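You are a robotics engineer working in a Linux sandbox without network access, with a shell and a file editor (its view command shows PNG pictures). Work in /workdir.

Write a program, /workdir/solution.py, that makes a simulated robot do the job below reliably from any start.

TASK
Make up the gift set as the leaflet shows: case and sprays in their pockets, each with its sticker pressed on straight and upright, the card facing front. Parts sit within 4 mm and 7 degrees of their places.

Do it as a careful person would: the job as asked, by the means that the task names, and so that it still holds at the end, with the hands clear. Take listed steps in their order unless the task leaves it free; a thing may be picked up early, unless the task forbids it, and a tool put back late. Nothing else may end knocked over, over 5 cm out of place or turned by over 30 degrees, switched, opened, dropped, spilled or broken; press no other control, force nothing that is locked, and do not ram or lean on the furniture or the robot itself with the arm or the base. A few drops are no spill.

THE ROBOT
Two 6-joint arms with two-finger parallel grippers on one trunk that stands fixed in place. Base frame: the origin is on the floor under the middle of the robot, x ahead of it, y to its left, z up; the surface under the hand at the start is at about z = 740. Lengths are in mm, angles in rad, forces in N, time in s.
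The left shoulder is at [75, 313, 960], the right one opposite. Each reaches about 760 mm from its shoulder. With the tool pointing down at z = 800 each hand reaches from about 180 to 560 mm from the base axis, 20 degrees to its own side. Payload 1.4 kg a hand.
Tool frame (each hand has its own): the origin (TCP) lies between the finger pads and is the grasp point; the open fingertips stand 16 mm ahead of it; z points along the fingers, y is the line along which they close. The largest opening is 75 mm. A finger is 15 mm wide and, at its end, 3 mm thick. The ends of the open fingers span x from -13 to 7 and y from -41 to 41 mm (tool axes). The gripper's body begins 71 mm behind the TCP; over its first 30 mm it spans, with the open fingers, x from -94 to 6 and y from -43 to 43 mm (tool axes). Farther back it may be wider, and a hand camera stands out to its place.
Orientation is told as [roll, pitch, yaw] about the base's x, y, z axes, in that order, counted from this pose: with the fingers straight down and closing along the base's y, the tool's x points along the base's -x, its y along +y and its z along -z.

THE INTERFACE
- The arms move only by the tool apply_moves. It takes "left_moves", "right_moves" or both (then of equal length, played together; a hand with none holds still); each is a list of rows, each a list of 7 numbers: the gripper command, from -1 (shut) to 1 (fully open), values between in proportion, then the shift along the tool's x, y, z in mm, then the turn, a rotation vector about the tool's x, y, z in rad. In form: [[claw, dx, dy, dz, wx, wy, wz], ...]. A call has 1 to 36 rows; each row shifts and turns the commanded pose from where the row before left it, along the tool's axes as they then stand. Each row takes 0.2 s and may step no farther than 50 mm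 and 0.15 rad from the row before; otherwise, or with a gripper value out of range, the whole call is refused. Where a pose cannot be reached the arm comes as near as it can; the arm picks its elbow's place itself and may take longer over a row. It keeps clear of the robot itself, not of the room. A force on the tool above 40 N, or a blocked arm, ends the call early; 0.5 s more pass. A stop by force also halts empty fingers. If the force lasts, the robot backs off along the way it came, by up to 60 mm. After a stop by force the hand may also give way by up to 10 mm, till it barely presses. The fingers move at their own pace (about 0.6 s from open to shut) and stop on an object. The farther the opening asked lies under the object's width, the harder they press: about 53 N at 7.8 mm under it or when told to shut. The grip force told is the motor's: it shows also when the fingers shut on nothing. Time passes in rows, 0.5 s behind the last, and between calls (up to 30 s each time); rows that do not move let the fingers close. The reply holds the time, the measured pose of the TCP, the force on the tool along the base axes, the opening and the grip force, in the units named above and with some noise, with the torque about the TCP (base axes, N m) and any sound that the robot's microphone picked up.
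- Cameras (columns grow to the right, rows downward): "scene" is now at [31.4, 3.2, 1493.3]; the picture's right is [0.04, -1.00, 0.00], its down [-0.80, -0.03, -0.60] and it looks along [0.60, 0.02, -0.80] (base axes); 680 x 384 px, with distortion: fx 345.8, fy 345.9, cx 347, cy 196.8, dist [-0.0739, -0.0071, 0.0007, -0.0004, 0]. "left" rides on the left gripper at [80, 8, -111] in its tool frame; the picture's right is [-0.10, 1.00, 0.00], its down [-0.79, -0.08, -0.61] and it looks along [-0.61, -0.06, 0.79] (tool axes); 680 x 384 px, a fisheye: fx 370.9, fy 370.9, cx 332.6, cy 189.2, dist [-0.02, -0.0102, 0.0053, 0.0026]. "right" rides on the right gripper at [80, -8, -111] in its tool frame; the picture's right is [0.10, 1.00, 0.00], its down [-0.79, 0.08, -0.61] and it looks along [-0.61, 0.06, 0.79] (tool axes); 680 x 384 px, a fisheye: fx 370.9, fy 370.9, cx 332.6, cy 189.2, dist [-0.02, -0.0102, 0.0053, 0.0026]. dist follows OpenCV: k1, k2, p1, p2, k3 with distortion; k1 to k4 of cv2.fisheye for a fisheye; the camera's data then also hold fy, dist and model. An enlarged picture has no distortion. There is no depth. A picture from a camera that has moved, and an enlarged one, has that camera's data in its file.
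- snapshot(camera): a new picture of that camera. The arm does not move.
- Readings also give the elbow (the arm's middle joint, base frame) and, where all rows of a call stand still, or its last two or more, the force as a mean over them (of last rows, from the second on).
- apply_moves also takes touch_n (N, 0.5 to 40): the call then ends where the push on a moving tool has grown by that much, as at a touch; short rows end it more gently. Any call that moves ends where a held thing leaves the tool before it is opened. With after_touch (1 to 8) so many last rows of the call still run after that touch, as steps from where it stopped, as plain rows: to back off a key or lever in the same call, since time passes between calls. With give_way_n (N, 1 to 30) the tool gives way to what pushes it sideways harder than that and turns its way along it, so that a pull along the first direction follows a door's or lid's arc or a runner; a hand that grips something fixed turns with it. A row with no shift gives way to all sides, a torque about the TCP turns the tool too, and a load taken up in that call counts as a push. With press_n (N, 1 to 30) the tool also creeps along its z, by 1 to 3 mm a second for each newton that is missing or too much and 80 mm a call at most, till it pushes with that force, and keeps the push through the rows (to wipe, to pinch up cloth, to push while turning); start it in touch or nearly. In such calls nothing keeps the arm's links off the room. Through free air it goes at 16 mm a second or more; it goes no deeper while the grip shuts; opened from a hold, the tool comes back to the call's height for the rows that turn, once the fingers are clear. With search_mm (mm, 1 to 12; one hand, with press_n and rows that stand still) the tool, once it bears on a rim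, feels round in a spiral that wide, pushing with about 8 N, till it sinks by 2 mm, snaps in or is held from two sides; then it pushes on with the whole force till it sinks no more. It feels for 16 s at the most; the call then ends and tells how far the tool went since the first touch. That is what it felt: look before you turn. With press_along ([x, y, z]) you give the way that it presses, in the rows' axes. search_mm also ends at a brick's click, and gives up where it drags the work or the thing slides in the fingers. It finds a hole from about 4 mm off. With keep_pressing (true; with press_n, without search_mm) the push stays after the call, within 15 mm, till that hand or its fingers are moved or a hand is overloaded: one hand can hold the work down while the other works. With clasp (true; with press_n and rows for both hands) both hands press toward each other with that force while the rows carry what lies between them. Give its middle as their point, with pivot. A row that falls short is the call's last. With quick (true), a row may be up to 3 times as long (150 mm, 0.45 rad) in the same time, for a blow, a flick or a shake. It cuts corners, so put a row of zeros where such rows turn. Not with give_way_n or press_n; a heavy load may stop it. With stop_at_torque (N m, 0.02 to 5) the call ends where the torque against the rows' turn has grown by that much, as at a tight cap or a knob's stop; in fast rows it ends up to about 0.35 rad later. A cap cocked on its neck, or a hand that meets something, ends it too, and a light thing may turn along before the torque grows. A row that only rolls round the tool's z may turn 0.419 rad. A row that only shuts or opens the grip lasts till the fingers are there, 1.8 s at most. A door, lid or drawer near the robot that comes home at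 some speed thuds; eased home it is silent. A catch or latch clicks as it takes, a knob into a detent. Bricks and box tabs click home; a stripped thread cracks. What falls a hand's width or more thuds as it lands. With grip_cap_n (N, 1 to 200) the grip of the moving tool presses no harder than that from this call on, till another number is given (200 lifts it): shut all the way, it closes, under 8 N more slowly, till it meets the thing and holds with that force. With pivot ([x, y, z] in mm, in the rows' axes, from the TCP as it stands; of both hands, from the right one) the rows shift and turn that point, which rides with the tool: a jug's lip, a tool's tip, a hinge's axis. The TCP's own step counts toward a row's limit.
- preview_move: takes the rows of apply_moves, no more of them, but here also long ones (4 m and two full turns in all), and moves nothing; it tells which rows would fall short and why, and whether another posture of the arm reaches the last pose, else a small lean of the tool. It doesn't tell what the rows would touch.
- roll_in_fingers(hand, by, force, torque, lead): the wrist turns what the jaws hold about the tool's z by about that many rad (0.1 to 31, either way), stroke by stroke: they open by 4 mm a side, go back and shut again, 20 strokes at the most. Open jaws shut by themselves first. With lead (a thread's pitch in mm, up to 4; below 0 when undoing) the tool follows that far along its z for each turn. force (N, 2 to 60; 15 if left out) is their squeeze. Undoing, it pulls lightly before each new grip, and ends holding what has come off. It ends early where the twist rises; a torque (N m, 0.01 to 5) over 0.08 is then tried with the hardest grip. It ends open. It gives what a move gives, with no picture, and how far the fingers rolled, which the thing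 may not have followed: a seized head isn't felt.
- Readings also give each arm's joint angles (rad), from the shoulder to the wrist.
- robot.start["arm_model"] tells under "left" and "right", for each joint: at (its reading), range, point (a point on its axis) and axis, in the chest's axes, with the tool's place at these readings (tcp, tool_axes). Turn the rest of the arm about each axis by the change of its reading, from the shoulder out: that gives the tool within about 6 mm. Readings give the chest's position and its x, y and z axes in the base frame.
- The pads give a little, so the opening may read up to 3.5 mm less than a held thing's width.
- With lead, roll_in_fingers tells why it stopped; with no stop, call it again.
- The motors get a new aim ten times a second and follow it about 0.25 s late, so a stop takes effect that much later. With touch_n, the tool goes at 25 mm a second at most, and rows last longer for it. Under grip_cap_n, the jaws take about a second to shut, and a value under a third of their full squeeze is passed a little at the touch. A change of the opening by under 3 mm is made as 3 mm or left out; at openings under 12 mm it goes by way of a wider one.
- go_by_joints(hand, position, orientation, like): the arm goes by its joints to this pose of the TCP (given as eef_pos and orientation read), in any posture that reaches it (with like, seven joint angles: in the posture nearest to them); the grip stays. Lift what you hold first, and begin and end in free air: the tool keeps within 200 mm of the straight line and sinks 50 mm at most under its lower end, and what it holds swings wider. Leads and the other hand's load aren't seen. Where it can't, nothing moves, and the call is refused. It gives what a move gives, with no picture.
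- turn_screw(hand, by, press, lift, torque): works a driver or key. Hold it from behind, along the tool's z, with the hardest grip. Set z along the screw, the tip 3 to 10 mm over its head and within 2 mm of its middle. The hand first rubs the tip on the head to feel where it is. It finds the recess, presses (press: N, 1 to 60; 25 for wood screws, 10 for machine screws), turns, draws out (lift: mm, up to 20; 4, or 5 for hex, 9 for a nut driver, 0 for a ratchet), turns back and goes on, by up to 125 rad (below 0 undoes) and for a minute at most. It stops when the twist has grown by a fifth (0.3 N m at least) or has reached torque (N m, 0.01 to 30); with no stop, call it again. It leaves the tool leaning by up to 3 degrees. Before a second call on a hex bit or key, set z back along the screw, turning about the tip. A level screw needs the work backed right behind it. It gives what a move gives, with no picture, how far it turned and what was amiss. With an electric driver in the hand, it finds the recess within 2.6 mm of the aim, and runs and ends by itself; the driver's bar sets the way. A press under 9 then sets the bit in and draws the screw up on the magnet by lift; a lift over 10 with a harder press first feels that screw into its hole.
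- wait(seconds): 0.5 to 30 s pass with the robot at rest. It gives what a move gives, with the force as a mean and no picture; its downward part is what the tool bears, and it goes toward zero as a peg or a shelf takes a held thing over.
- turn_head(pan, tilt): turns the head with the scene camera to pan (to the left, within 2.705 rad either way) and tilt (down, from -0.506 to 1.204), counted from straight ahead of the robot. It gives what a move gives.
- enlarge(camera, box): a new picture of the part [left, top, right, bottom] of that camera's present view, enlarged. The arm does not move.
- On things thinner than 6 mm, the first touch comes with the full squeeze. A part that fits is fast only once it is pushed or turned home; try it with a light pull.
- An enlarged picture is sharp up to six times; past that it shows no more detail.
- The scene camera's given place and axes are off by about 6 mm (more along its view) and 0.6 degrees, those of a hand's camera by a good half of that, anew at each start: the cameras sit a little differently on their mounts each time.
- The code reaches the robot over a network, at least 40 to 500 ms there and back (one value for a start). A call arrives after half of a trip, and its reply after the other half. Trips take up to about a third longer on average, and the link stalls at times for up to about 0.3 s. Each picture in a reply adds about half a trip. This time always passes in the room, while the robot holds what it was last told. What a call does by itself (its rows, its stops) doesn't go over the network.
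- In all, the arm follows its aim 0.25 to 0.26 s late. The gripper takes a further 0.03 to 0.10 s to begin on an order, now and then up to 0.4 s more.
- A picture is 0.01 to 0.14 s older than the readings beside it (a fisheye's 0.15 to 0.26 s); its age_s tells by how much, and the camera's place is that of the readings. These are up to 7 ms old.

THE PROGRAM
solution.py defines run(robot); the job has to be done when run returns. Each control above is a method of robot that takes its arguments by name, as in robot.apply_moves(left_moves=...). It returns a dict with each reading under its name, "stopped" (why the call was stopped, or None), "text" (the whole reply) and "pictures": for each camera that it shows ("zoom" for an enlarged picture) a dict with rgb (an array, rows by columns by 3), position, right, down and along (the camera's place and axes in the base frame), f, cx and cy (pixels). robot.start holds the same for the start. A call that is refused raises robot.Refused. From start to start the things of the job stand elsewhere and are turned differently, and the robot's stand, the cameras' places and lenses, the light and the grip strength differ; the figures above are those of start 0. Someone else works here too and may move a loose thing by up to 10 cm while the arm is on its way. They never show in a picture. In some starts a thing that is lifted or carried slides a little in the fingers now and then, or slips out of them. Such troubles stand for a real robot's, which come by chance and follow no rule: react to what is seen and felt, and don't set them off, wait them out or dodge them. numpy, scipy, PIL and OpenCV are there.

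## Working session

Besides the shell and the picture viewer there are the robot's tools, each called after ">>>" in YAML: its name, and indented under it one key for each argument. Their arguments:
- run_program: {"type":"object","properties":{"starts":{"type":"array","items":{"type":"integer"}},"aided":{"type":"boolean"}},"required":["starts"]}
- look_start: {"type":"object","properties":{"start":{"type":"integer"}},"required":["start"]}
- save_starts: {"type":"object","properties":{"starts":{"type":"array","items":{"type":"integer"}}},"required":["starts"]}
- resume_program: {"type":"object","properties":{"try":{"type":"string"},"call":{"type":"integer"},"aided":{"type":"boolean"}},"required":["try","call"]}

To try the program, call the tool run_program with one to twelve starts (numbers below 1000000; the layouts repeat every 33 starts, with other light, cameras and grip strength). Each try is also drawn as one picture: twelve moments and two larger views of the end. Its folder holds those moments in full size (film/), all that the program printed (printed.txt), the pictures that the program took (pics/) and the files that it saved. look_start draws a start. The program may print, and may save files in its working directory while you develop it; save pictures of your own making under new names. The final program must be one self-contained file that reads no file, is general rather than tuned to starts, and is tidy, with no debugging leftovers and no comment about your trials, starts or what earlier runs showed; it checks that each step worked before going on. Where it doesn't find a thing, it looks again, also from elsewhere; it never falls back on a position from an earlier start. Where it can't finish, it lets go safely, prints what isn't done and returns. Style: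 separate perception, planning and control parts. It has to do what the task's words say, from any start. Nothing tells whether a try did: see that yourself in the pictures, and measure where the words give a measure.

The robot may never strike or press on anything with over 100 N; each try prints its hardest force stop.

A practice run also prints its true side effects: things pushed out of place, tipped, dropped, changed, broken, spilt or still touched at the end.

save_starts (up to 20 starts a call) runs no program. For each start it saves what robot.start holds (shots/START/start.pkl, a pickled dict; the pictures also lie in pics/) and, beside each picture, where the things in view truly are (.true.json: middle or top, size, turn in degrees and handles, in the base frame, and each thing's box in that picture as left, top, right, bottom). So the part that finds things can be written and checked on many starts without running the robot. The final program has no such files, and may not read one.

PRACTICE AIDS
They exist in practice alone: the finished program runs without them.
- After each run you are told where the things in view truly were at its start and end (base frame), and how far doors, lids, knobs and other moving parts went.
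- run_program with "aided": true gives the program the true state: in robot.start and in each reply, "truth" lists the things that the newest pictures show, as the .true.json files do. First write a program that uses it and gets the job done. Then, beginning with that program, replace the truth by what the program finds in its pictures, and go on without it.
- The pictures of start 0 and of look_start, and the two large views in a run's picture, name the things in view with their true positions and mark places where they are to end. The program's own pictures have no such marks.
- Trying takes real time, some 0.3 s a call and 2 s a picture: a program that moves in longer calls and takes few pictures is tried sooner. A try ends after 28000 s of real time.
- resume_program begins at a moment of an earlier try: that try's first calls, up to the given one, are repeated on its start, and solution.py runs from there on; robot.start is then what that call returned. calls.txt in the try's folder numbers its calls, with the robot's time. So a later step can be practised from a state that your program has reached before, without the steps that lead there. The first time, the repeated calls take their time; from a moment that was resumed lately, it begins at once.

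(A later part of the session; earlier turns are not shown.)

```bash
cd /workdir && wc -l src/*.py *.py && cat src/00_head.py src/10_geometry.py src/20_models.py
```

```text
     8 src/00_head.py
    95 src/10_geometry.py
    29 src/20_models.py
   175 src/30_fit.py
   115 src/40_cameras.py
   258 src/50_arm.py
     1 calposes.py
    46 dev.py
   124 devlib.py
    14 exp.py
    26 explib.py
    50 fit0.py
    19 fr.py
    27 gen_cal.py
     1 home0.py
    41 kin.py
    16 mont.py
     7 off.py
    10 plot.py
    10 sends.py
    36 showf.py
    11 showz.py
   766 solution.py
    45 t1.py
    50 t10.py
    19 t2.py
    13 t3.py
    19 t4.py
    12 t5.py
    33 t6.py
     6 t7.py
    10 t8.py
    16 t9.py
    22 viz.py
  2130 total
"""Makes up the gift set: case and sprays into their pockets, stickers on, card into its slot."""

from collections import namedtuple

import cv2
import numpy as np
from scipy.spatial.transform import Rotation

# ---------------------------------------------------------------------------
# Geometry: poses are 4 x 4 matrices, twists are (shift in mm, turn in rad)
# ---------------------------------------------------------------------------

X, Y, Z = np.eye(3)
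TOOL_DOWN = np.diag([-1.0, 1.0, -1.0])
norm = np.linalg.norm
rad = np.radians


def unit(vector):
    vector = np.asarray(vector, float)
    return vector / norm(vector)


def rotation(vector):
    return cv2.Rodrigues(np.asarray(vector, float))[0]


def rotation_vector(matrix):
    return Rotation.from_matrix(matrix).as_rotvec()


def make_pose(position=(0, 0, 0), axes=np.eye(3)):
    pose = np.eye(4)
    pose[:3, :3], pose[:3, 3] = axes, position
    return pose


def flat_pose(position, yaw):
    return make_pose(position, rotation(Z * yaw))


def axes_from(z, y):
    """Axes with the given z and a y as near as possible to the given one."""
    z = unit(z)
    y = unit(y - z * np.dot(y, z))
    return np.column_stack([np.cross(y, z), y, z])


def inverse(pose):
    return make_pose(-pose[:3, :3].T @ pose[:3, 3], pose[:3, :3].T)


def transform(pose, points):
    return np.asarray(points, float) @ pose[:3, :3].T + pose[:3, 3]


def shifted(pose, shift):
    return make_pose(pose[:3, 3] + shift, pose[:3, :3])


def displaced(pose, twist):
    """The pose shifted, and turned about its own origin, in base axes."""
    return make_pose(pose[:3, 3] + twist[:3], rotation(twist[3:]) @ pose[:3, :3])


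def difference(pose, reference):
    """The twist that takes the reference to the pose."""
    turn = rotation_vector(pose[:3, :3] @ reference[:3, :3].T)
    return np.concatenate([pose[:3, 3] - reference[:3, 3], turn])


def turn_about(axis, centre, point):
    """The twist at a point that a turn about an axis through a centre makes."""
    return np.concatenate([np.cross(axis, point - centre), axis])


def yaw_of(pose):
    return np.arctan2(pose[1, 0], pose[0, 0])


def wrapped(angle):
    return (angle + np.pi) % (2 * np.pi) - np.pi


def ramp(value, low, high):
    return np.clip((value - low) / (high - low), 0.0, 1.0)


def rounded_rectangle(length, width, radius=0.0):
    """Outline points (x along the length, y along the width)."""
    arc = np.linspace(0, np.pi / 2, 6) if radius else np.array([np.pi / 4])
    points = []
    for quarter, signs in enumerate([(1, 1), (-1, 1), (-1, -1), (1, -1)]):
        angles = arc + quarter * np.pi / 2
        corner = np.array(signs) * [length / 2 - radius, width / 2 - radius]
        points.append(corner + radius * np.column_stack([np.cos(angles), np.sin(angles)]))
    return np.vstack(points)


def at_height(outline, z):
    return np.column_stack([outline, np.full(len(outline), float(z))])


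# ---------------------------------------------------------------------------
# What is known beforehand: the shapes of the gripper and of the things (mm)
# ---------------------------------------------------------------------------

FULL_OPENING = 75.0
TIP = 16.0
# Cross sections of a finger in the tool frame: z, x from, x to, thickness.
FINGER = [(16.0, -4.7, 5.0, 1.4), (11.8, -10.3, 7.8, 1.6), (-14.8, -29.1, 7.9, 6.3),
          (-50.3, -63.8, 8.6, 20.5), (-72.0, -94.0, 8.6, 23.0)]

MAT_Z = 748.0
BOX_Z = 772.0
LINER_Z = 814.3


def finger_sections(gap, side):
    return [np.array([[x, side * (gap / 2 + y), z] for x in (back, front) for y in (0, thickness)])
            for z, back, front, thickness in FINGER]


def gripper_bodies(gap):
    """The gripper as convex bodies in the tool frame."""
    bodies = [np.array([[x, y, z] for x in (-94, 9) for y in (-41, 41) for z in (-66, -90)], float)]
    for side in (-1, 1):
        sections = finger_sections(gap, side)
        bodies += [np.vstack(sections[:3]), np.vstack(sections[2:])]
    return bodies
```

```bash
cd /workdir && cat src/30_fit.py src/40_cameras.py
```

```text
# ---------------------------------------------------------------------------
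# Perception: pictures, and fitting a known outline to them
# ---------------------------------------------------------------------------

class View:
    """An enlarged (undistorted) picture with the pose of its camera."""

    def __init__(self, picture, pose):
        self.rgb = cv2.GaussianBlur(np.asarray(picture["rgb"], np.float32), (0, 0), 0.7)
        self.f = float(picture["f"])
        self.centre = np.array([picture["cx"], picture["cy"]], float)
        self.pose = pose
        self.hidden = []

    @property
    def eye(self):
        return self.pose[:3, 3]

    def project(self, points):
        local = (np.asarray(points, float) - self.eye) @ self.pose[:3, :3]
        return local[..., :2] / np.maximum(local[..., 2:], 1.0) * self.f + self.centre

    def on_level(self, pixels, z):
        """Where the rays through these pixels meet the height z."""
        flat = (np.asarray(pixels, float) - self.centre) / self.f
        rays = np.concatenate([flat, np.ones_like(flat[..., :1])], -1) @ self.pose[:3, :3].T
        return self.eye + rays * (z - self.eye[2]) / rays[..., 2:]

    def colours(self, pixels):
        pixels = np.asarray(pixels, np.float32)
        grid = pixels if pixels.ndim == 3 else pixels[None]
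        found = cv2.remap(self.rgb, grid, None, cv2.INTER_LINEAR, borderMode=cv2.BORDER_REPLICATE)
        return found.reshape(pixels.shape[:-1] + (3,))

    def shows(self, pixels, margin=2):
        """Which pixels lie in the picture and outside all that is known to be in the way."""
        size = np.array(self.rgb.shape[1::-1])
        seen = np.all((pixels >= margin) & (pixels < size - margin), -1)
        for outline in self.hidden:
            seen &= ~within(outline, pixels, 2.0)
        return seen

    def hide(self, points):
        """Marks the convex body with these corners as being in the way."""
        pixels = self.project(points)
        self.hidden.append(pixels[hull_order(pixels)])


def hull_order(pixels):
    return cv2.convexHull(pixels.astype(np.float32), returnPoints=False).ravel()


def outward_normals(polygon):
    along = np.roll(polygon, -1, 0) - polygon
    return np.column_stack([along[:, 1], -along[:, 0]]) / (norm(along, axis=1)[:, None] + 1e-9)


def within(polygon, pixels, margin=0.0):
    normals = outward_normals(polygon)
    return np.all(pixels @ normals.T - np.sum(polygon * normals, 1) < margin, -1)


Piece = namedtuple("Piece", "corners test solid", defaults=(False,))
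Piece.__doc__ = """A convex part of a thing, with a test of the colours on both sides of its outline.
A solid piece hides the outlines of the other pieces."""

Fit = namedtuple("Fit", "pose support seen covariance")
Fit.__doc__ = """A fitted pose, the share of the seen outline that lies on edges, and the share seen."""


def outline_samples(view, pieces, pose, spacing):
    """Points on each piece's outline as seen from the view, with their normals in the picture."""
    shapes = []
    for piece in pieces:
        corners = transform(pose, piece.corners)
        pixels = view.project(corners)
        order = hull_order(pixels)
        shapes.append((corners[order], pixels[order]))
    samples = []
    for index, (corners, polygon) in enumerate(shapes):
        sides = np.roll(corners, -1, 0) - corners
        lengths = norm(sides, axis=1) + 1e-9
        ends = np.cumsum(lengths)
        places = np.arange(spacing / 2, ends[-1], spacing)
        side = np.searchsorted(ends, places)
        points = corners[side] + sides[side] * (1 - (ends[side] - places) / lengths[side])[:, None]
        pixels = view.project(points)
        free = np.ones(len(points), bool)
        for other, piece in enumerate(pieces):
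            if piece.solid and other != index:
                free &= ~within(shapes[other][1], pixels, 1.0)
        samples.append((points[free], outward_normals(polygon)[side][free]))
    return samples


def edge_candidates(view, pixels, normals, reach, test, count=4):
    """For each pixel the best edges along its normal: their offsets and strengths."""
    steps = np.arange(-reach - 2, reach + 3, dtype=float)
    lines = pixels[:, None] + steps[None, :, None] * normals[:, None]
    colours = view.colours(lines)
    slope = norm(colours[:, 2:] - colours[:, :-2], axis=2)
    before, here, after = slope[:, :-2], slope[:, 1:-1], slope[:, 2:]
    contrast = here / (colours[:, 2:-2].sum(2) + 60.0)
    strength = contrast ** 2 / (contrast ** 2 + 0.02 ** 2) * test(colours[:, :-4], colours[:, 4:])
    strength *= (here >= before) & (here > after) & view.shows(lines[:, 2:-2])
    offsets = steps[2:-2] + 0.5 * (before - after) / np.minimum(before - 2 * here + after, -1e-6)
    best = np.argsort(-strength, axis=1)[:, :count]
    return np.take_along_axis(offsets, best, 1).clip(-2 * reach, 2 * reach), np.take_along_axis(strength, best, 1)


def pixel_jacobian(view, points, normals, origin):
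    """How far each point moves along its normal, in pixels, for a twist about the origin."""
    axes = view.pose[:3, :3]
    local = (points - view.eye) @ axes
    depth = np.maximum(local[:, 2:], 1.0)
    pull = np.column_stack([normals, -np.sum(normals * local[:, :2] / depth, 1)]) * view.f / depth @ axes.T
    return np.hstack([pull, np.cross(points - origin, pull)])


def match_edges(jacobian, offsets, strengths, state, starts, widths):
    """Slides an outline onto edge candidates from several starts, and keeps the best result.

    `state` is the present deviation from the expected pose in standard deviations;
    the starts and the result are steps from there."""
    steps = starts.copy()
    weight = min(1.0, 60.0 / len(offsets))
    for width in widths:
        misses = offsets[None] - (steps @ jacobian.T)[:, :, None]
        likeness = strengths[None] * np.exp(-0.5 * (misses / width) ** 2)
        shares = likeness / (likeness.sum(2, keepdims=True) + 0.15)
        scale = weight / (0.6 * width) ** 2
        information = np.einsum("hn,ni,nj->hij", shares.sum(2) * scale, jacobian, jacobian, optimize=True)
        information += np.eye(len(state))
        pull = ((shares * offsets[None]).sum(2) * scale) @ jacobian - state
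        steps = np.linalg.solve(information, pull[..., None])[..., 0]
    misses = offsets[None] - (steps @ jacobian.T)[:, :, None]
    hits = (strengths[None] * np.exp(-0.5 * (misses / widths[-1]) ** 2)).max(2)
    best = np.argmax(2.0 * weight * hits.sum(1) - 0.5 * ((steps + state) ** 2).sum(1))
    return steps[best], hits[best], information[best]


def fit_outline(views, pieces, pose, freedom, spacing=2.0):
    """Fits a thing's pose to pictures. The rows of `freedom` are the twists, one
    standard deviation each, by which it may differ from the expected pose."""
    freedom = np.asarray(freedom, float)
    expected, state = pose, np.zeros(len(freedom))
    random = np.random.default_rng(0)
    for stage, (limit, tries) in enumerate([(150, 48), (14, 12), (5, 1), (4, 1)]):
        found, total = [], 0
        for view in views:
            for piece, (points, normals) in zip(pieces, outline_samples(view, pieces, pose, spacing)):
                seen = view.shows(view.project(points))
                total += len(points)
                if seen.any():
                    points, normals = points[seen], normals[seen]
                    moves = pixel_jacobian(view, points, normals, pose[:3, 3]) @ freedom.T
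                    found.append((view, piece, points, normals, moves))
        if sum(len(entry[2]) for entry in found) < 12:
            return Fit(expected, 0.0, 0.0, freedom.T @ freedom)
        jacobian = np.vstack([entry[4] for entry in found])
        spread = np.percentile(norm(jacobian, axis=1), 80)
        reach = int(np.clip(3 * spread, 4, limit))
        candidates = [edge_candidates(view, view.project(points), normals, reach, piece.test, 6 if reach > 20 else 3)
                      for view, piece, points, normals, _ in found]
        offsets, strengths = (np.vstack(part) for part in zip(*candidates))
        starts = random.normal(size=(tries, len(state))) * min(1.2, reach / (2.5 * spread))
        starts[0] = 0
        widths = np.geomspace(max(reach / 5, 1.2), 1.0 if stage else max(1.2, reach / 30), 8)
        step, hits, information = match_edges(jacobian, offsets, strengths, state, starts, widths)
        state = state + step
        pose = displaced(expected, state @ freedom)
    covariance = freedom.T @ np.linalg.solve(information, freedom)
    return Fit(pose, float(np.mean(hits > 0.25)), len(hits) / total, covariance)


# ---------------------------------------------------------------------------
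# Perception: the cameras
# ---------------------------------------------------------------------------

def picture_pose(picture):
    axes = np.column_stack([picture["right"], picture["down"], picture["along"]])
    return make_pose(picture["position"], Rotation.from_matrix(axes).as_matrix())


class Lens:
    """Tells which part of a camera's picture to enlarge."""

    def __init__(self, picture):
        self.size = np.array(np.shape(picture["rgb"])[1::-1])
        self.focal = np.array([picture["f"], picture.get("fy", picture["f"])])
        self.centre = np.array([picture["cx"], picture["cy"]])
        self.bend = picture.get("dist", [0, 0])[:2]
        self.fisheye = picture.get("model") == "fisheye"

    def pixels(self, slopes):
        slope = norm(slopes, axis=-1, keepdims=True) + 1e-9
        radius = np.arctan(slope) if self.fisheye else np.minimum(slope, 1.4)
        radius = radius * (1 + self.bend[0] * radius ** 2 + self.bend[1] * radius ** 4)
        return slopes / slope * radius * self.focal + self.centre

    def window(self, camera, points, margin):
        """A box whose enlargement shows the points with a margin (mm) around them."""
        local = transform(inverse(camera), points)
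        depth = np.maximum(local[:, 2:], 30.0)
        low = np.clip(((local[:, :2] - margin) / depth).min(0), -1.15, 1.0)
        high = np.clip(((local[:, :2] + margin) / depth).max(0), low + 0.12, 1.15)
        if self.fisheye:
            middle, half = (low + high) / 2, (high - low).max() / 2
            middle[1] = np.clip(middle[1], -0.45, 0.45)
            half = np.array([half, min(half, 0.52 - abs(middle[1]))])
            low, high = middle - half, middle + half
        low, high = self.pixels(np.array([low, high]))
        low = np.clip(low, 0, self.size - 20)
        return [int(value) for value in (*low, *np.clip(high, low + 12, self.size))]


def darker_inside(inside, outside):
    return ramp(outside.sum(-1) / (inside.sum(-1) + 10), 1.15, 1.5)


class HandCamera:
    """The camera on a hand. Its pictures are placed by the hand's calibrated pose."""

    def __init__(self, robot, arm):
        self.robot, self.arm = robot, arm
        picture = robot.start["pictures"][arm.side]
        self.lens = Lens(picture)
        self.given_mount = self.mount = inverse(arm.read_pose) @ picture_pose(picture)

    @property
    def pose(self):
        return self.arm.pose @ self.mount

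    def look(self, points, margin=15.0):
        """A picture of these points, taken with the arm at rest."""
        for _ in range(3):
            before = self.arm.read_pose[:3, 3]
            box = self.lens.window(self.pose, points, margin)
            picture = self.robot.enlarge(camera=self.arm.side, box=box)["pictures"]["zoom"]
            self.arm.note_pose(picture_pose(picture) @ inverse(self.given_mount))
            if norm(self.arm.read_pose[:3, 3] - before) < 1.0:
                break
        view = View(picture, self.pose)
        for body in gripper_bodies(self.arm.gap):
            view.hide(transform(self.arm.pose, body))
        return view

    def find_mount(self):
        """Finds how the camera sits on the hand, from the outline of the open fingers."""
        fingers = [finger_sections(self.arm.gap, side) for side in (-1, 1)]
        view = self.look(transform(self.arm.pose, np.vstack([finger[0] for finger in fingers])), 35.0)
        view.pose, view.hidden = self.mount, []
        view.hide(np.array([[x, y, -35] for x in (-90, 12) for y in (-90, 90)], float))
        pieces = [Piece(np.vstack(part), darker_inside, True) for finger in fingers for part in (finger[:3], finger[2:4])]
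        freedom = [np.concatenate([axis * 4.0, [0, 0, 0]]) for axis in (X, Y, Z)]
        freedom += [turn_about(axis * 0.004, view.eye, np.zeros(3)) for axis in (X, Y, Z)]
        fit = fit_outline([view], pieces, np.eye(4), freedom, 1.0)
        if fit.support > 0.5:
            self.mount = inverse(fit.pose) @ self.mount
        return fit.support > 0.5

    def fit_landmark(self, view, pieces, pose, least_support=0.6):
        """Corrects the arm's calibration by a thing whose pose is known. Returns whether it could."""
        arm, origin = self.arm, pose[:3, 3]
        fit = fit_outline([view], pieces, pose, np.linalg.cholesky(arm.calibration.doubt(arm.joints, origin)).T * 1.3)
        if fit.support < least_support or fit.seen < 0.2:
            return False
        arm.calibration.correct(arm.joints, origin, -difference(fit.pose, pose), fit.covariance)
        view.pose = self.pose
        return True


class HeadCamera:
    """The camera on the head."""

    def __init__(self, robot):
        self.robot = robot
        self.lens = Lens(robot.start["pictures"]["scene"])
        self.turn(0.0, 0.95)

    def turn(self, pan, tilt):
        self.robot.turn_head(pan=pan, tilt=tilt)
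        self.robot.wait(seconds=0.5)
        self.pose = picture_pose(self.robot.snapshot(camera="scene")["pictures"]["scene"])

    def look(self, points, margin=15.0):
        reply = self.robot.enlarge(camera="scene", box=self.lens.window(self.pose, points, margin))
        return View(reply["pictures"]["zoom"], self.pose)
```

```bash
cd /workdir && cat src/50_arm.py dev.py explib.py
```

```text
# ---------------------------------------------------------------------------
# Control: kinematics, what the readings miss, and moving an arm
# ---------------------------------------------------------------------------

class Trouble(Exception):
    """A step did not work."""


class Chain:
    """The kinematics of one arm."""

    USED = [0, 1, 3, 4, 5, 6]
    POSTURES = [[0.0, 0.7, 1.7, 0.7, 1.57, 0.0], [0.4, 1.0, 1.5, 0.0, 1.57, 1.5], [0.4, 1.0, 1.5, 0.0, 1.57, -1.5]]
    LEAST_ELBOW = 0.35

    def __init__(self, model, chest):
        self.home = np.array(model["at"])[self.USED]
        self.low, self.high = np.array(model["range"])[self.USED].T
        self.low[2] = max(self.low[2], self.LEAST_ELBOW)
        self.points = np.array(model["point"])[self.USED] + chest
        self.axes = np.array([unit(axis) for axis in np.array(model["axis"])[self.USED]])
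        axes = Rotation.from_matrix(np.array(model["tool_axes"]).T).as_matrix()
        self.tool = make_pose(np.array(model["tcp"]) + chest, axes)

    def frames(self, joints):
        """The tool's pose, and a point and the direction of each joint's axis."""
        turned, shift = np.eye(3), np.zeros(3)
        points, axes = np.empty((6, 3)), np.empty((6, 3))
        for i, angle in enumerate(joints - self.home):
            points[i], axes[i] = turned @ self.points[i] + shift, turned @ self.axes[i]
            turned = turned @ rotation(self.axes[i] * angle)
            shift = points[i] - turned @ self.points[i]
        return make_pose(shift, turned) @ self.tool, points, axes

    def pose(self, joints):
        return self.frames(joints)[0]

    def jacobian(self, joints, point=None):
        pose, points, axes = self.frames(joints)
        return np.vstack([np.cross(axes, (pose[:3, 3] if point is None else point) - points).T, axes.T])

    def follow(self, pose, joints, rounds=40):
        """The joint angles for a pose, found from nearby ones, and the miss in mm."""
        weights = np.array([1, 1, 1, 200, 200, 200.0])
        for _ in range(rounds):
            now, points, axes = self.frames(joints)
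            turn = cv2.Rodrigues(pose[:3, :3] @ now[:3, :3].T)[0].ravel()
            miss = np.concatenate([pose[:3, 3] - now[:3, 3], turn]) * weights
            if norm(miss) < 0.03:
                break
            jacobian = np.vstack([np.cross(axes, now[:3, 3] - points).T, axes.T]) * weights[:, None]
            step = np.linalg.solve(jacobian.T @ jacobian + 25 * np.eye(6), jacobian.T @ miss)
            joints = np.clip(joints + step * min(1, 0.4 / np.abs(step).max()), self.low, self.high)
        return joints, norm(miss)

    def solve(self, pose):
        """The joint angles for a pose, or None if it is out of reach."""
        for posture in self.POSTURES:
            joints, miss = self.follow(pose, np.array(posture), 25)
            if miss < 0.5:
                return joints
        return None

    def leeway(self, joints):
        return min((joints - self.low).min(), (self.high - joints).min())

    def loads(self, joints):
        """The torque of the arm's own weight on each joint, less its usual value (N m)."""
        pose, points, axes = self.frames(joints)
        places = np.vstack([points[2:], transform(pose, [-35, 0, -85])])
        masses = np.array([1.3, 0.65, 0.4, 0.4, 0.7])
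        torques = [axes[i] @ np.cross(masses[max(i - 1, 0):] @ (places[max(i - 1, 0):] - points[i]), -Z)
                   for i in range(6)]
        return np.array(torques) * 0.00981 - [0, 9.0, 5.8, 0.8, 0, 0]


class Calibration:
    """A Kalman filter for how the true arm differs from its readings: by an offset, a play
    and a sag in each joint, a rest that changes as the joint moves, and a shift of the whole."""

    OFFSET, PLAY, SAG, REST, SHIFT = slice(0, 6), slice(6, 12), slice(12, 18), slice(18, 24), slice(24, 27)
    USUAL_PLAY = np.array([5.0, 1.0, 1.0, 2.5, 2.7, 5.0]) * 1e-3
    REST_SPREAD = np.array([2.5, 2.0, 2.5, 4.0, 4.0, 4.0]) * 1e-3

    def __init__(self, chain):
        self.chain = chain
        self.state = np.zeros(27)
        self.state[self.PLAY] = self.USUAL_PLAY
        self.state[self.SAG] = np.array([0, 0.7, 0.7, 7, 7, 0]) * 1e-3
        spread = np.concatenate([np.array([15, 15, 15, 32, 32, 32, 2, 0.7, 0.7, 1.5, 1, 3, 0.1, 0.7, 1.5, 4, 8, 0.1]) * 1e-3,
                                 self.REST_SPREAD, [9.0, 7.0, 1.0]])
        self.covariance = np.diag(spread ** 2)
        self.flank = np.zeros(6)

    def moved(self, change):
        self.flank = np.clip(self.flank + change / np.maximum(self.state[self.PLAY], 1e-3), -1, 1)
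        kept = np.ones(27)
        kept[self.REST] = np.exp(-np.maximum(np.abs(change) - 0.001, 0) / 0.4)
        self.state *= kept
        self.covariance *= np.outer(kept, kept)
        self.covariance[self.REST, self.REST] += np.diag((1 - kept[self.REST] ** 2) * self.REST_SPREAD ** 2)

    def effects(self, joints, flank):
        """The matrix that turns the state into joint errors."""
        return np.hstack([np.eye(6), -np.diag(flank), np.diag(self.chain.loads(joints)), np.eye(6), np.zeros((6, 3))])

    def true_joints(self, joints):
        return joints + self.effects(joints, self.flank) @ self.state

    def pose(self, joints):
        return shifted(self.chain.pose(self.true_joints(joints)), self.state[self.SHIFT])

    def joints_for(self, pose, joints):
        """The readings at which the tool truly has the pose, coming from the given ones."""
        now = self.true_joints(joints)
        pose = shifted(pose, -self.state[self.SHIFT])
        goal, miss = self.chain.follow(pose, now)
        if miss > 3:
            goal = self.chain.solve(pose)
        if goal is None:
            raise Trouble("a pose is out of reach")
        flank = np.where(np.abs(goal - now) > 0.0015, np.sign(goal - now), self.flank)
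        return goal - self.effects(goal, flank) @ self.state

    def sensitivity(self, joints, point):
        """How the state moves the hand, as a twist about the point."""
        point = point - self.state[self.SHIFT]
        matrix = self.chain.jacobian(self.true_joints(joints), point) @ self.effects(joints, self.flank)
        matrix[:3, self.SHIFT] = np.eye(3)
        return matrix

    def doubt(self, joints, point):
        """The covariance of the hand's pose, as a twist about the point."""
        matrix = self.sensitivity(joints, point)
        return matrix @ self.covariance @ matrix.T + np.diag([0.2] * 3 + [0.002] * 3) ** 2

    def correct(self, joints, point, twist, covariance):
        """Takes in a fit that began from `doubt` and found the hand off by this twist."""
        doubt = self.doubt(joints, point)
        gain = self.covariance @ self.sensitivity(joints, point).T @ np.linalg.inv(doubt)
        self.state += gain @ twist
        self.covariance -= gain @ (doubt - covariance) @ gain.T


class Arm:
    """Moves one arm to true poses, allowing for the friction in its joints."""

    FRICTION = np.array([6.0, 15.5, 10.0, 9.0, 9.0, 8.0]) * 1e-3
    DROOP = np.array([0.0, -1.5, -1.5, 0.0, 0.0, 0.0]) * 1e-3

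    def __init__(self, robot, side):
        self.robot, self.side = robot, side
        self.sign = 1 if side == "left" else -1
        self.chain = Chain(robot.start["arm_model"][side], np.array(robot.start["chest position"]))
        self.calibration = Calibration(self.chain)
        self.joints = None
        self.note(robot.start)
        self.command = self.read_pose
        self.claw = 1.0

    @property
    def pose(self):
        return self.calibration.pose(self.joints)

    def note(self, reply):
        """Takes the readings out of a reply."""
        axes = Rotation.from_euler("xyz", reply[self.side + "_orientation"]).as_matrix() @ TOOL_DOWN
        angles = np.array(reply[self.side + "_joint angles"])[Chain.USED]
        self.note_pose(make_pose(reply[self.side + "_eef_pos"], axes), angles)
        self.gap = reply[self.side + "_finger_gap"]
        self.force = np.array(reply[self.side + "_ft_force"])

    def note_pose(self, pose, near=None):
        joints = self.chain.follow(pose, self.joints if near is None else near, 4)[0]
        if self.joints is not None:
            self.calibration.moved(joints - self.joints)
        self.read_pose, self.joints = pose, joints

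    def go_by_joints(self, joints):
        """Goes to these joint angles by the robot's own means, after which its command is known exactly."""
        pose = self.chain.pose(joints)
        position = pose[:3, 3].round(1)
        angles = Rotation.from_matrix(pose[:3, :3] @ TOOL_DOWN).as_euler("xyz").round(3)
        self.note(self.robot.go_by_joints(hand=self.side, position=position.tolist(), orientation=angles.tolist(),
                                          like=np.insert(joints, 2, 0).round(3).tolist()))
        self.command = make_pose(position, Rotation.from_euler("xyz", angles).as_matrix() @ TOOL_DOWN)

    def rows_to(self, pose):
        """Rows that take the command to a pose, rounded as the robot rounds them."""
        begin, rows = self.command, []
        twist = difference(pose, begin)
        count = 1 + int(max(norm(twist[:3]) / 45, norm(twist[3:]) / 0.14))
        for done in range(1, count + 1):
            step = inverse(self.command) @ displaced(begin, twist * done / count)
            shift, turn = step[:3, 3].round(1), rotation_vector(step[:3, :3]).round(3)
            rows.append([self.claw, *shift.tolist(), *turn.tolist()])
            self.command = self.command @ make_pose(shift, rotation(turn))
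        return rows

    def send(self, commands, **options):
        """Plays commanded poses, one a row."""
        rows = [row for pose in commands for row in self.rows_to(pose)]
        for first in range(0, len(rows), 36):
            reply = self.robot.apply_moves(**{self.side + "_moves": rows[first:first + 36]}, **options)
            self.note(reply)
            if reply["stopped"]:
                self.command = self.read_pose
                raise Trouble(f"the {self.side} arm was stopped: {reply['stopped']}")

    def play(self, path, extra=0.0):
        """Follows joint angles, each joint's aim leading it by what its friction takes."""
        way, commands = np.zeros(6), []
        for before, joints in zip([self.joints, *path], path):
            way = np.clip(way + (joints - before) / 0.002, -1, 1)
            aim = joints + way * self.FRICTION + self.DROOP + extra
            commands.append(self.chain.pose(np.clip(aim, self.chain.low, self.chain.high)))
        self.send(commands)

    def paces(self, goal, speed):
        """The shares of the way to a goal, row by row, with a gentle start and end; speed in mm a row."""
        twist = difference(self.chain.pose(goal), self.read_pose)
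        length = max(norm(twist[:3]), 120 * norm(twist[3:]), 100 * np.abs(goal - self.joints).max())
        count = 1 + int(1.2 * length / speed)
        shares = np.arange(1, count + 1) / count
        return 0.5 * shares + 0.25 * (1 - np.cos(np.pi * shares))

    def swing(self, pose, speed=25.0):
        """Goes to a pose by the joints."""
        goal = self.calibration.joints_for(pose, self.joints)
        self.play([self.joints + (goal - self.joints) * share for share in self.paces(goal, speed)])

    def move(self, pose, speed=12.0, extra=0.0):
        """Goes to a pose in a straight line. Returns by how much each joint fell short."""
        goal = self.calibration.joints_for(pose, self.joints)
        start, begin = self.joints, self.read_pose
        twist = difference(self.chain.pose(goal), begin)
        self.play([self.chain.follow(displaced(begin, twist * share), start + (goal - start) * share, 6)[0]
                   for share in self.paces(goal, speed)], extra)
        return goal - self.joints

    def miss(self, pose, tolerance):
        """The distance from a pose as a share of the tolerance (mm along x, y, z)."""
        twist = difference(pose, self.pose)
        return max(norm(twist[:3] / tolerance), norm(twist[3:]) / rad(1.0), abs(twist[5]) / rad(0.6))

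    def settle(self, pose, tolerance=(1.0, 1.0, 1.5), tries=8):
        """Corrects the pose till it is within the tolerance. Returns whether it is."""
        extra = np.zeros(6)
        for _ in range(tries):
            if self.miss(pose, tolerance) <= 1:
                break
            extra = np.clip(extra + 0.3 * self.move(pose, 5.0, extra), -0.015, 0.015)
        return self.miss(pose, tolerance) <= 1

    def grip(self, opening, force=200.0):
        """Sets the fingers' opening in mm, and the most they may press."""
        self.claw = float(np.clip(2 * opening / FULL_OPENING - 1, -1, 1))
        self.send([self.command] * 3, grip_cap_n=force)
# ---- dev hooks (not part of the final program)
import pickle,os,time,sys
np.set_printoptions(precision=2,suppress=True,linewidth=200)
class Dev: n=0;calls=0;t=0;robot=None;tag=''
def log(*a):
    with open('log.txt','a') as f: print('[%d %.0fs]'%(Dev.calls,Dev.t),*a,file=f)
def fmt(T): return '%s rpy%s'%(T[:3,3].round(1),np.degrees(Rotation.from_matrix(T[:3,:3]).as_euler('xyz')).round(1))
def tw(e): return '%s %sdeg'%(e[:3].round(1),np.degrees(e[3:]).round(1))
class Spy:
    def __init__(s,r): s._r=r;s.start=r.start;s.Refused=r.Refused;Dev.robot=s;s.truth={}
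    def __getattr__(s,k):
        def f(**kw):
            Dev.calls+=1;r=getattr(s._r,k)(**kw);Dev.t=r.get('time_s',Dev.t);s.last=r
            for t in r.get('truth') or []: s.truth[t['name']]=t
            if r.get('stopped'): log('STOPPED',k,r['stopped'])
            extra=[l for l in r['text'].split('\n') if not l.startswith(('left','right','chest','head pan','time_s')) and 'times; it has' not in l and l!='taken']
            if extra: log('TEXT',extra)
            return r
        return f
_vi=View.__init__
def _view_init(s,p,pose):
    _vi(s,p,pose);Dev.n+=1;s.n=Dev.n
    cv2.imwrite('v%03d.png'%Dev.n,np.asarray(p['rgb'])[...,::-1])
    fr=sys._getframe(2);log('view',Dev.n,fr.f_code.co_name,Dev.tag)
    pickle.dump(dict(f=p['f'],cx=p['cx'],cy=p['cy'],pose=pose,truth=dict(Dev.robot.truth)),open('v%03d.pkl'%Dev.n,'wb'))
View.__init__=_view_init
_fo=fit_outline
def fit_outline(views,pieces,pose,freedom,spacing=2.0):
    F=_fo(views,pieces,pose,freedom,spacing);Dev.k=getattr(Dev,'k',0)+1
    log(' fit',Dev.k,sys._getframe(1).f_code.co_name,'v',[v.n for v in views],'sup %.2f seen %.2f'%(F.support,F.seen),'d',tw(difference(F.pose,pose)),'->',fmt(F.pose))
    pickle.dump(dict(views=[(v.n,v.pose,v.hidden) for v in views],pieces=[(p.corners,getattr(p.test,'__name__',''),p.solid) for p in pieces],pose=pose,freedom=freedom,spacing=spacing,fit=tuple(F)),open('f%03d.pkl'%Dev.k,'wb'))
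    return F
class _P(pickle.Pickler):
    def persistent_id(s,o): return 'robot' if isinstance(o,Spy) else ('G:'+o.__name__ if (isinstance(o,type) or callable(o)) and getattr(o,'__name__',None) in globals() and globals()[o.__name__] is o and getattr(o,'__module__','')==__name__ else None)
class _U(pickle.Unpickler):
    def persistent_load(s,i): return Dev.robot if i=='robot' else globals()[i[2:]]
def checkpoint(name,obj):
    _P(open('cp_%s.pkl'%name,'wb')).dump((Dev.calls,obj));log('CHECKPOINT',name,'call',Dev.calls)
def restore(run,name):
    Dev.calls,obj=_U(open('/workdir/runs/%s/cp_%s.pkl'%(run,name),'rb')).load();return obj
_move=Arm.move
def _move2(s,pose,speed=12.0,extra=0.0):
    p0=s.pose;r=_move(s,pose,speed,extra);by=sys._getframe(1).f_code.co_name
    with open('moves.txt','a') as f: print(Dev.calls,s.side[0],by,'to',pose[:3,3].round(1),'len %.1f'%norm(pose[:3,3]-p0[:3,3]),'err',tw(difference(s.pose,pose)),'F',s.force,'gap',s.gap,file=f)
    return r
Arm.move=_move2
def warmth(c): return np.log((c[...,0]+10)/(c[...,2]+10))
def rim(i,o): return ramp(i[...,2]/(o[...,2]+5),1.25,1.6)*ramp(warmth(i),.5,.35)*(.55+.45*ramp(warmth(o)-warmth(i),.05,.2))
def slot(i,o): return .5*ramp(o[...,2]/(i[...,2]+5),1.0,1.15)*ramp(warmth(i),.45,.3)
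BOX=[Piece(at_height(rounded_rectangle(154,232),0),rim),Piece(at_height(rounded_rectangle(4,163)+[62.5,0],-1),slot)]
B0=make_pose([500,5,772]);BP=transform(B0,BOX[0].corners)
def down(p,yaw=0,pitch=0): return make_pose(p,rotation(Z*rad(yaw))@rotation(-Y*rad(pitch))@TOOL_DOWN)
def pinch(p,th): return make_pose(p,axes_from([np.cos(rad(th)),0,-np.sin(rad(th))],-Z))
def cub(l,w,h): return np.array([[x*l/2,y*w/2,z*h/2] for x in(-1,1) for y in(-1,1) for z in(-1,1)])
def grasp_in(floor,pitch,along=0):
    A=down([0,0,0],0,pitch)[:3,:3];low=(np.vstack(finger_sections(0,1))@A.T)[:,2].min()
    return make_pose([along-(A@[0,0,10])[0],0,floor-low],A)
def tpose(robot,name):
    t=[v for k,v in robot.truth.items() if name in k][0]
    return flat_pose(t['centre'],rad(t['yaw']+90))@make_pose([0,7.5*('spray' in t['name']),0])
def lookbox(c,extra=(),held=None):
    v=c.look(BP,10)
    for e in extra: v.hide(e)
    if held is not None: v.hide(transform(c.arm.pose,held))
    return c.fit_landmark(v,BOX,B0)
def tipat(p,th): P=pinch(p,th);return shifted(P,-P[:3,2]*16)
def near(c,r=35): return c.look(transform(c.arm.pose,[[0,0,30]]),r)
def presser(p,yaw,pitch):
    P=down(p,yaw,pitch);return shifted(P,-P[:3,:3]@[5,0,16])
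def cardpose(p,lean,tilt,flip=1):
    z=np.array([0,-np.sin(rad(lean)),-np.cos(rad(lean))]);P=make_pose(p,rotation(-Y*rad(tilt))@axes_from(z,X*flip));return shifted(P,-P[:3,2]*16)
def tr(robot,n): t=[v for k,v in robot.truth.items() if n in k][0];return t['centre'],t['yaw'],t['tilt']
```

```bash
cd /workdir && cat exp.py off.py showf.py mont.py build.sh; ls; ls runs shots
```

```text
def run(robot):
    robot=Spy(robot);L,R,CL,CR,H,done=restore('018_start13','overcard')
    def obs(): near(CL,60);CR.look([[620,290,830]],100);log(tr(robot,'card'),transform(L.pose,[0,0,16]),L.force,L.gap)
    R.swing(down([450,100,880],50,45))
    lean=30
    def cp(h,phi,tau): return cardpose([630-113*np.sin(rad(phi)),345,750+h+113*np.cos(rad(phi))],lean,tau)
    L.move(cp(30,2,20));L.settle(cp(25,2,20),(2,2,2))
    G=cp(0,1,20);L.move(G,6);L.settle(G,(1.5,1.5,1.));obs()
    L.grip(0,6);L.grip(0,6);obs()
    for k in ((0,-1,20),(6,-1,20),(11,1,20),(12,6,16),(12.5,10,11)):
        L.settle(cp(*k),(3,2,1.2),4);log(k,tw(difference(L.pose,cp(*k))));obs()
    L.grip(0);obs()
    L.move(cp(40,10,10),5);obs()
    checkpoint('card',(L,R,CL,CR,H,done))
import glob,pickle,sys,time
for f in sorted(glob.glob('/workdir/src/*.py')): exec(open(f).read())
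exec(open('/workdir/explib.py').read())
np.set_printoptions(precision=2,suppress=True,linewidth=200)
from mont import mont
def start(n): return pickle.load(open(f'/workdir/shots/{n}/start.pkl','rb'))
def chain(side,n=0): s=start(n);return Chain(s['arm_model'][side],np.array(s['chest position']))
# showf.py RUN cols scale [fit numbers]: draws fits of a run into pics/a.png
import sys,glob,pickle,os
exec(open('/workdir/src/00_head.py').read())
for f in ('10_geometry','20_models','30_fit'): exec(open(f'/workdir/src/{f}.py').read())
from mont import mont
def loadview(run,n):
    d=pickle.load(open(f'{run}/v{n:03d}.pkl','rb'));d['rgb']=cv2.imread(f'{run}/v{n:03d}.png')[...,::-1]
    v=View(d,d['pose']);v.raw=np.ascontiguousarray(d['rgb'][...,::-1]);v.truth=d['truth'];v.n=n;return v
def draw(v,pieces,pose,col=(0,0,255),im=None,sp=2.):
    im=v.raw.copy() if im is None else im
    for h in v.hidden: cv2.polylines(im,[h.clip(-5e3,5e3).astype(np.int32)],True,(0,200,0),1)
    for P,N in outline_samples(v,pieces,pose,sp):
        for u in v.project(P):
            if abs(u).max()<2000: cv2.circle(im,tuple(int(x) for x in u*8),8,col,-1,cv2.LINE_AA,3)
    return im
def rundir(r): return sorted(glob.glob(f'/workdir/runs/{r}*'))[0]
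def sel(s,alls):
    if not s: return alls
    o=[]
    for p in s.split(','):
        if '-' in p: a,b=p.split('-');o+=[k for k in alls if int(a)<=k<=int(b)]
        else: o.append(int(p))
    return o
if __name__=='__main__':
    run=rundir(sys.argv[1]);ims=[];arg=sys.argv[4] if len(sys.argv)>4 else ''
    if arg.startswith('v'):
        for n in sel(arg[1:],sorted(int(f[-7:-4]) for f in glob.glob(run+'/v*.png'))):
            im=cv2.imread(f'{run}/v{n:03d}.png');cv2.putText(im,f'v{n}',(4,24),0,.8,(0,0,255),2);ims.append(im)
    else:
      for k in sel(arg,sorted(int(f[-7:-4]) for f in glob.glob(run+'/f*.pkl'))):
        d=pickle.load(open(f'{run}/f{k:03d}.pkl','rb'));P=[Piece(c,None,s) for c,_,s in d['pieces']]
        for n,pose,hid in d['views']:
            v=loadview(run,n);v.pose=pose;v.hidden=hid
            im=draw(v,P,d['pose'],(255,120,0),sp=5.);im=draw(v,P,d['fit'][0],im=im,sp=2.5)
            cv2.putText(im,f'f{k} v{n} {d["fit"][1]:.2f}',(4,24),0,.8,(0,0,255),2);ims.append(im)
    mont(ims,'/workdir/pics/a.png',int(sys.argv[2]),float(sys.argv[3]))
import sys,cv2,numpy as np
def mont(files,out,cols=2,scale=1.0,label=True):
    ims=[]
    for f in files:
        im=cv2.imread(f) if isinstance(f,str) else f.copy()
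        if scale!=1: im=cv2.resize(im,None,fx=scale,fy=scale,interpolation=cv2.INTER_AREA if scale<1 else cv2.INTER_CUBIC)
        if label and isinstance(f,str): cv2.putText(im,'/'.join(f.split('/')[-3:]).replace('/pics',''),(3,12),cv2.FONT_HERSHEY_SIMPLEX,0.42,(0,0,255),1)
        ims.append(im)
    h=max(i.shape[0] for i in ims);w=max(i.shape[1] for i in ims)
    rows=(len(ims)+cols-1)//cols
    M=np.zeros((rows*h,cols*w,3),np.uint8)
    for k,i in enumerate(ims):
        M[k//cols*h:k//cols*h+i.shape[0],k%cols*w:k%cols*w+i.shape[1]]=i
    cv2.imwrite(out,M)
if __name__=='__main__':
    mont(sys.argv[4:],sys.argv[1],int(sys.argv[2]),float(sys.argv[3]))
cd /workdir; cat src/*.py dev.py explib.py exp.py > solution.py; python3 -m py_compile solution.py
__pycache__
build.sh
cal.pkl
calposes.py
dev.py
devlib.py
exp.py
explib.py
fit0.py
fr.py
gen_cal.py
home0.py
kin.py
mont.py
off.py
pics
plot.py
runs
sends.py
shots
showf.py
showz.py
solution.py
src
start0
t1.py
t10.py
t2.py
t3.py
t4.py
t5.py
t6.py
t7.py
t8.py
t9.py
viz.py
runs:
002_start0
003_start0
004_start0
005_start0
006_start0
006_start4
006_start9
007_start4
008_start9
009_start9
010_start9
011_start9
012_start9
013_start9
014_start9
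015_start9
016_start1
017_start13
017_start2
017_start5
017_start9
018_start13
019_start13
020_start13

shots:
0
1
10
11
12
13
14
15
16
17
18
19
2
3
4
5
6
7
8
9
```

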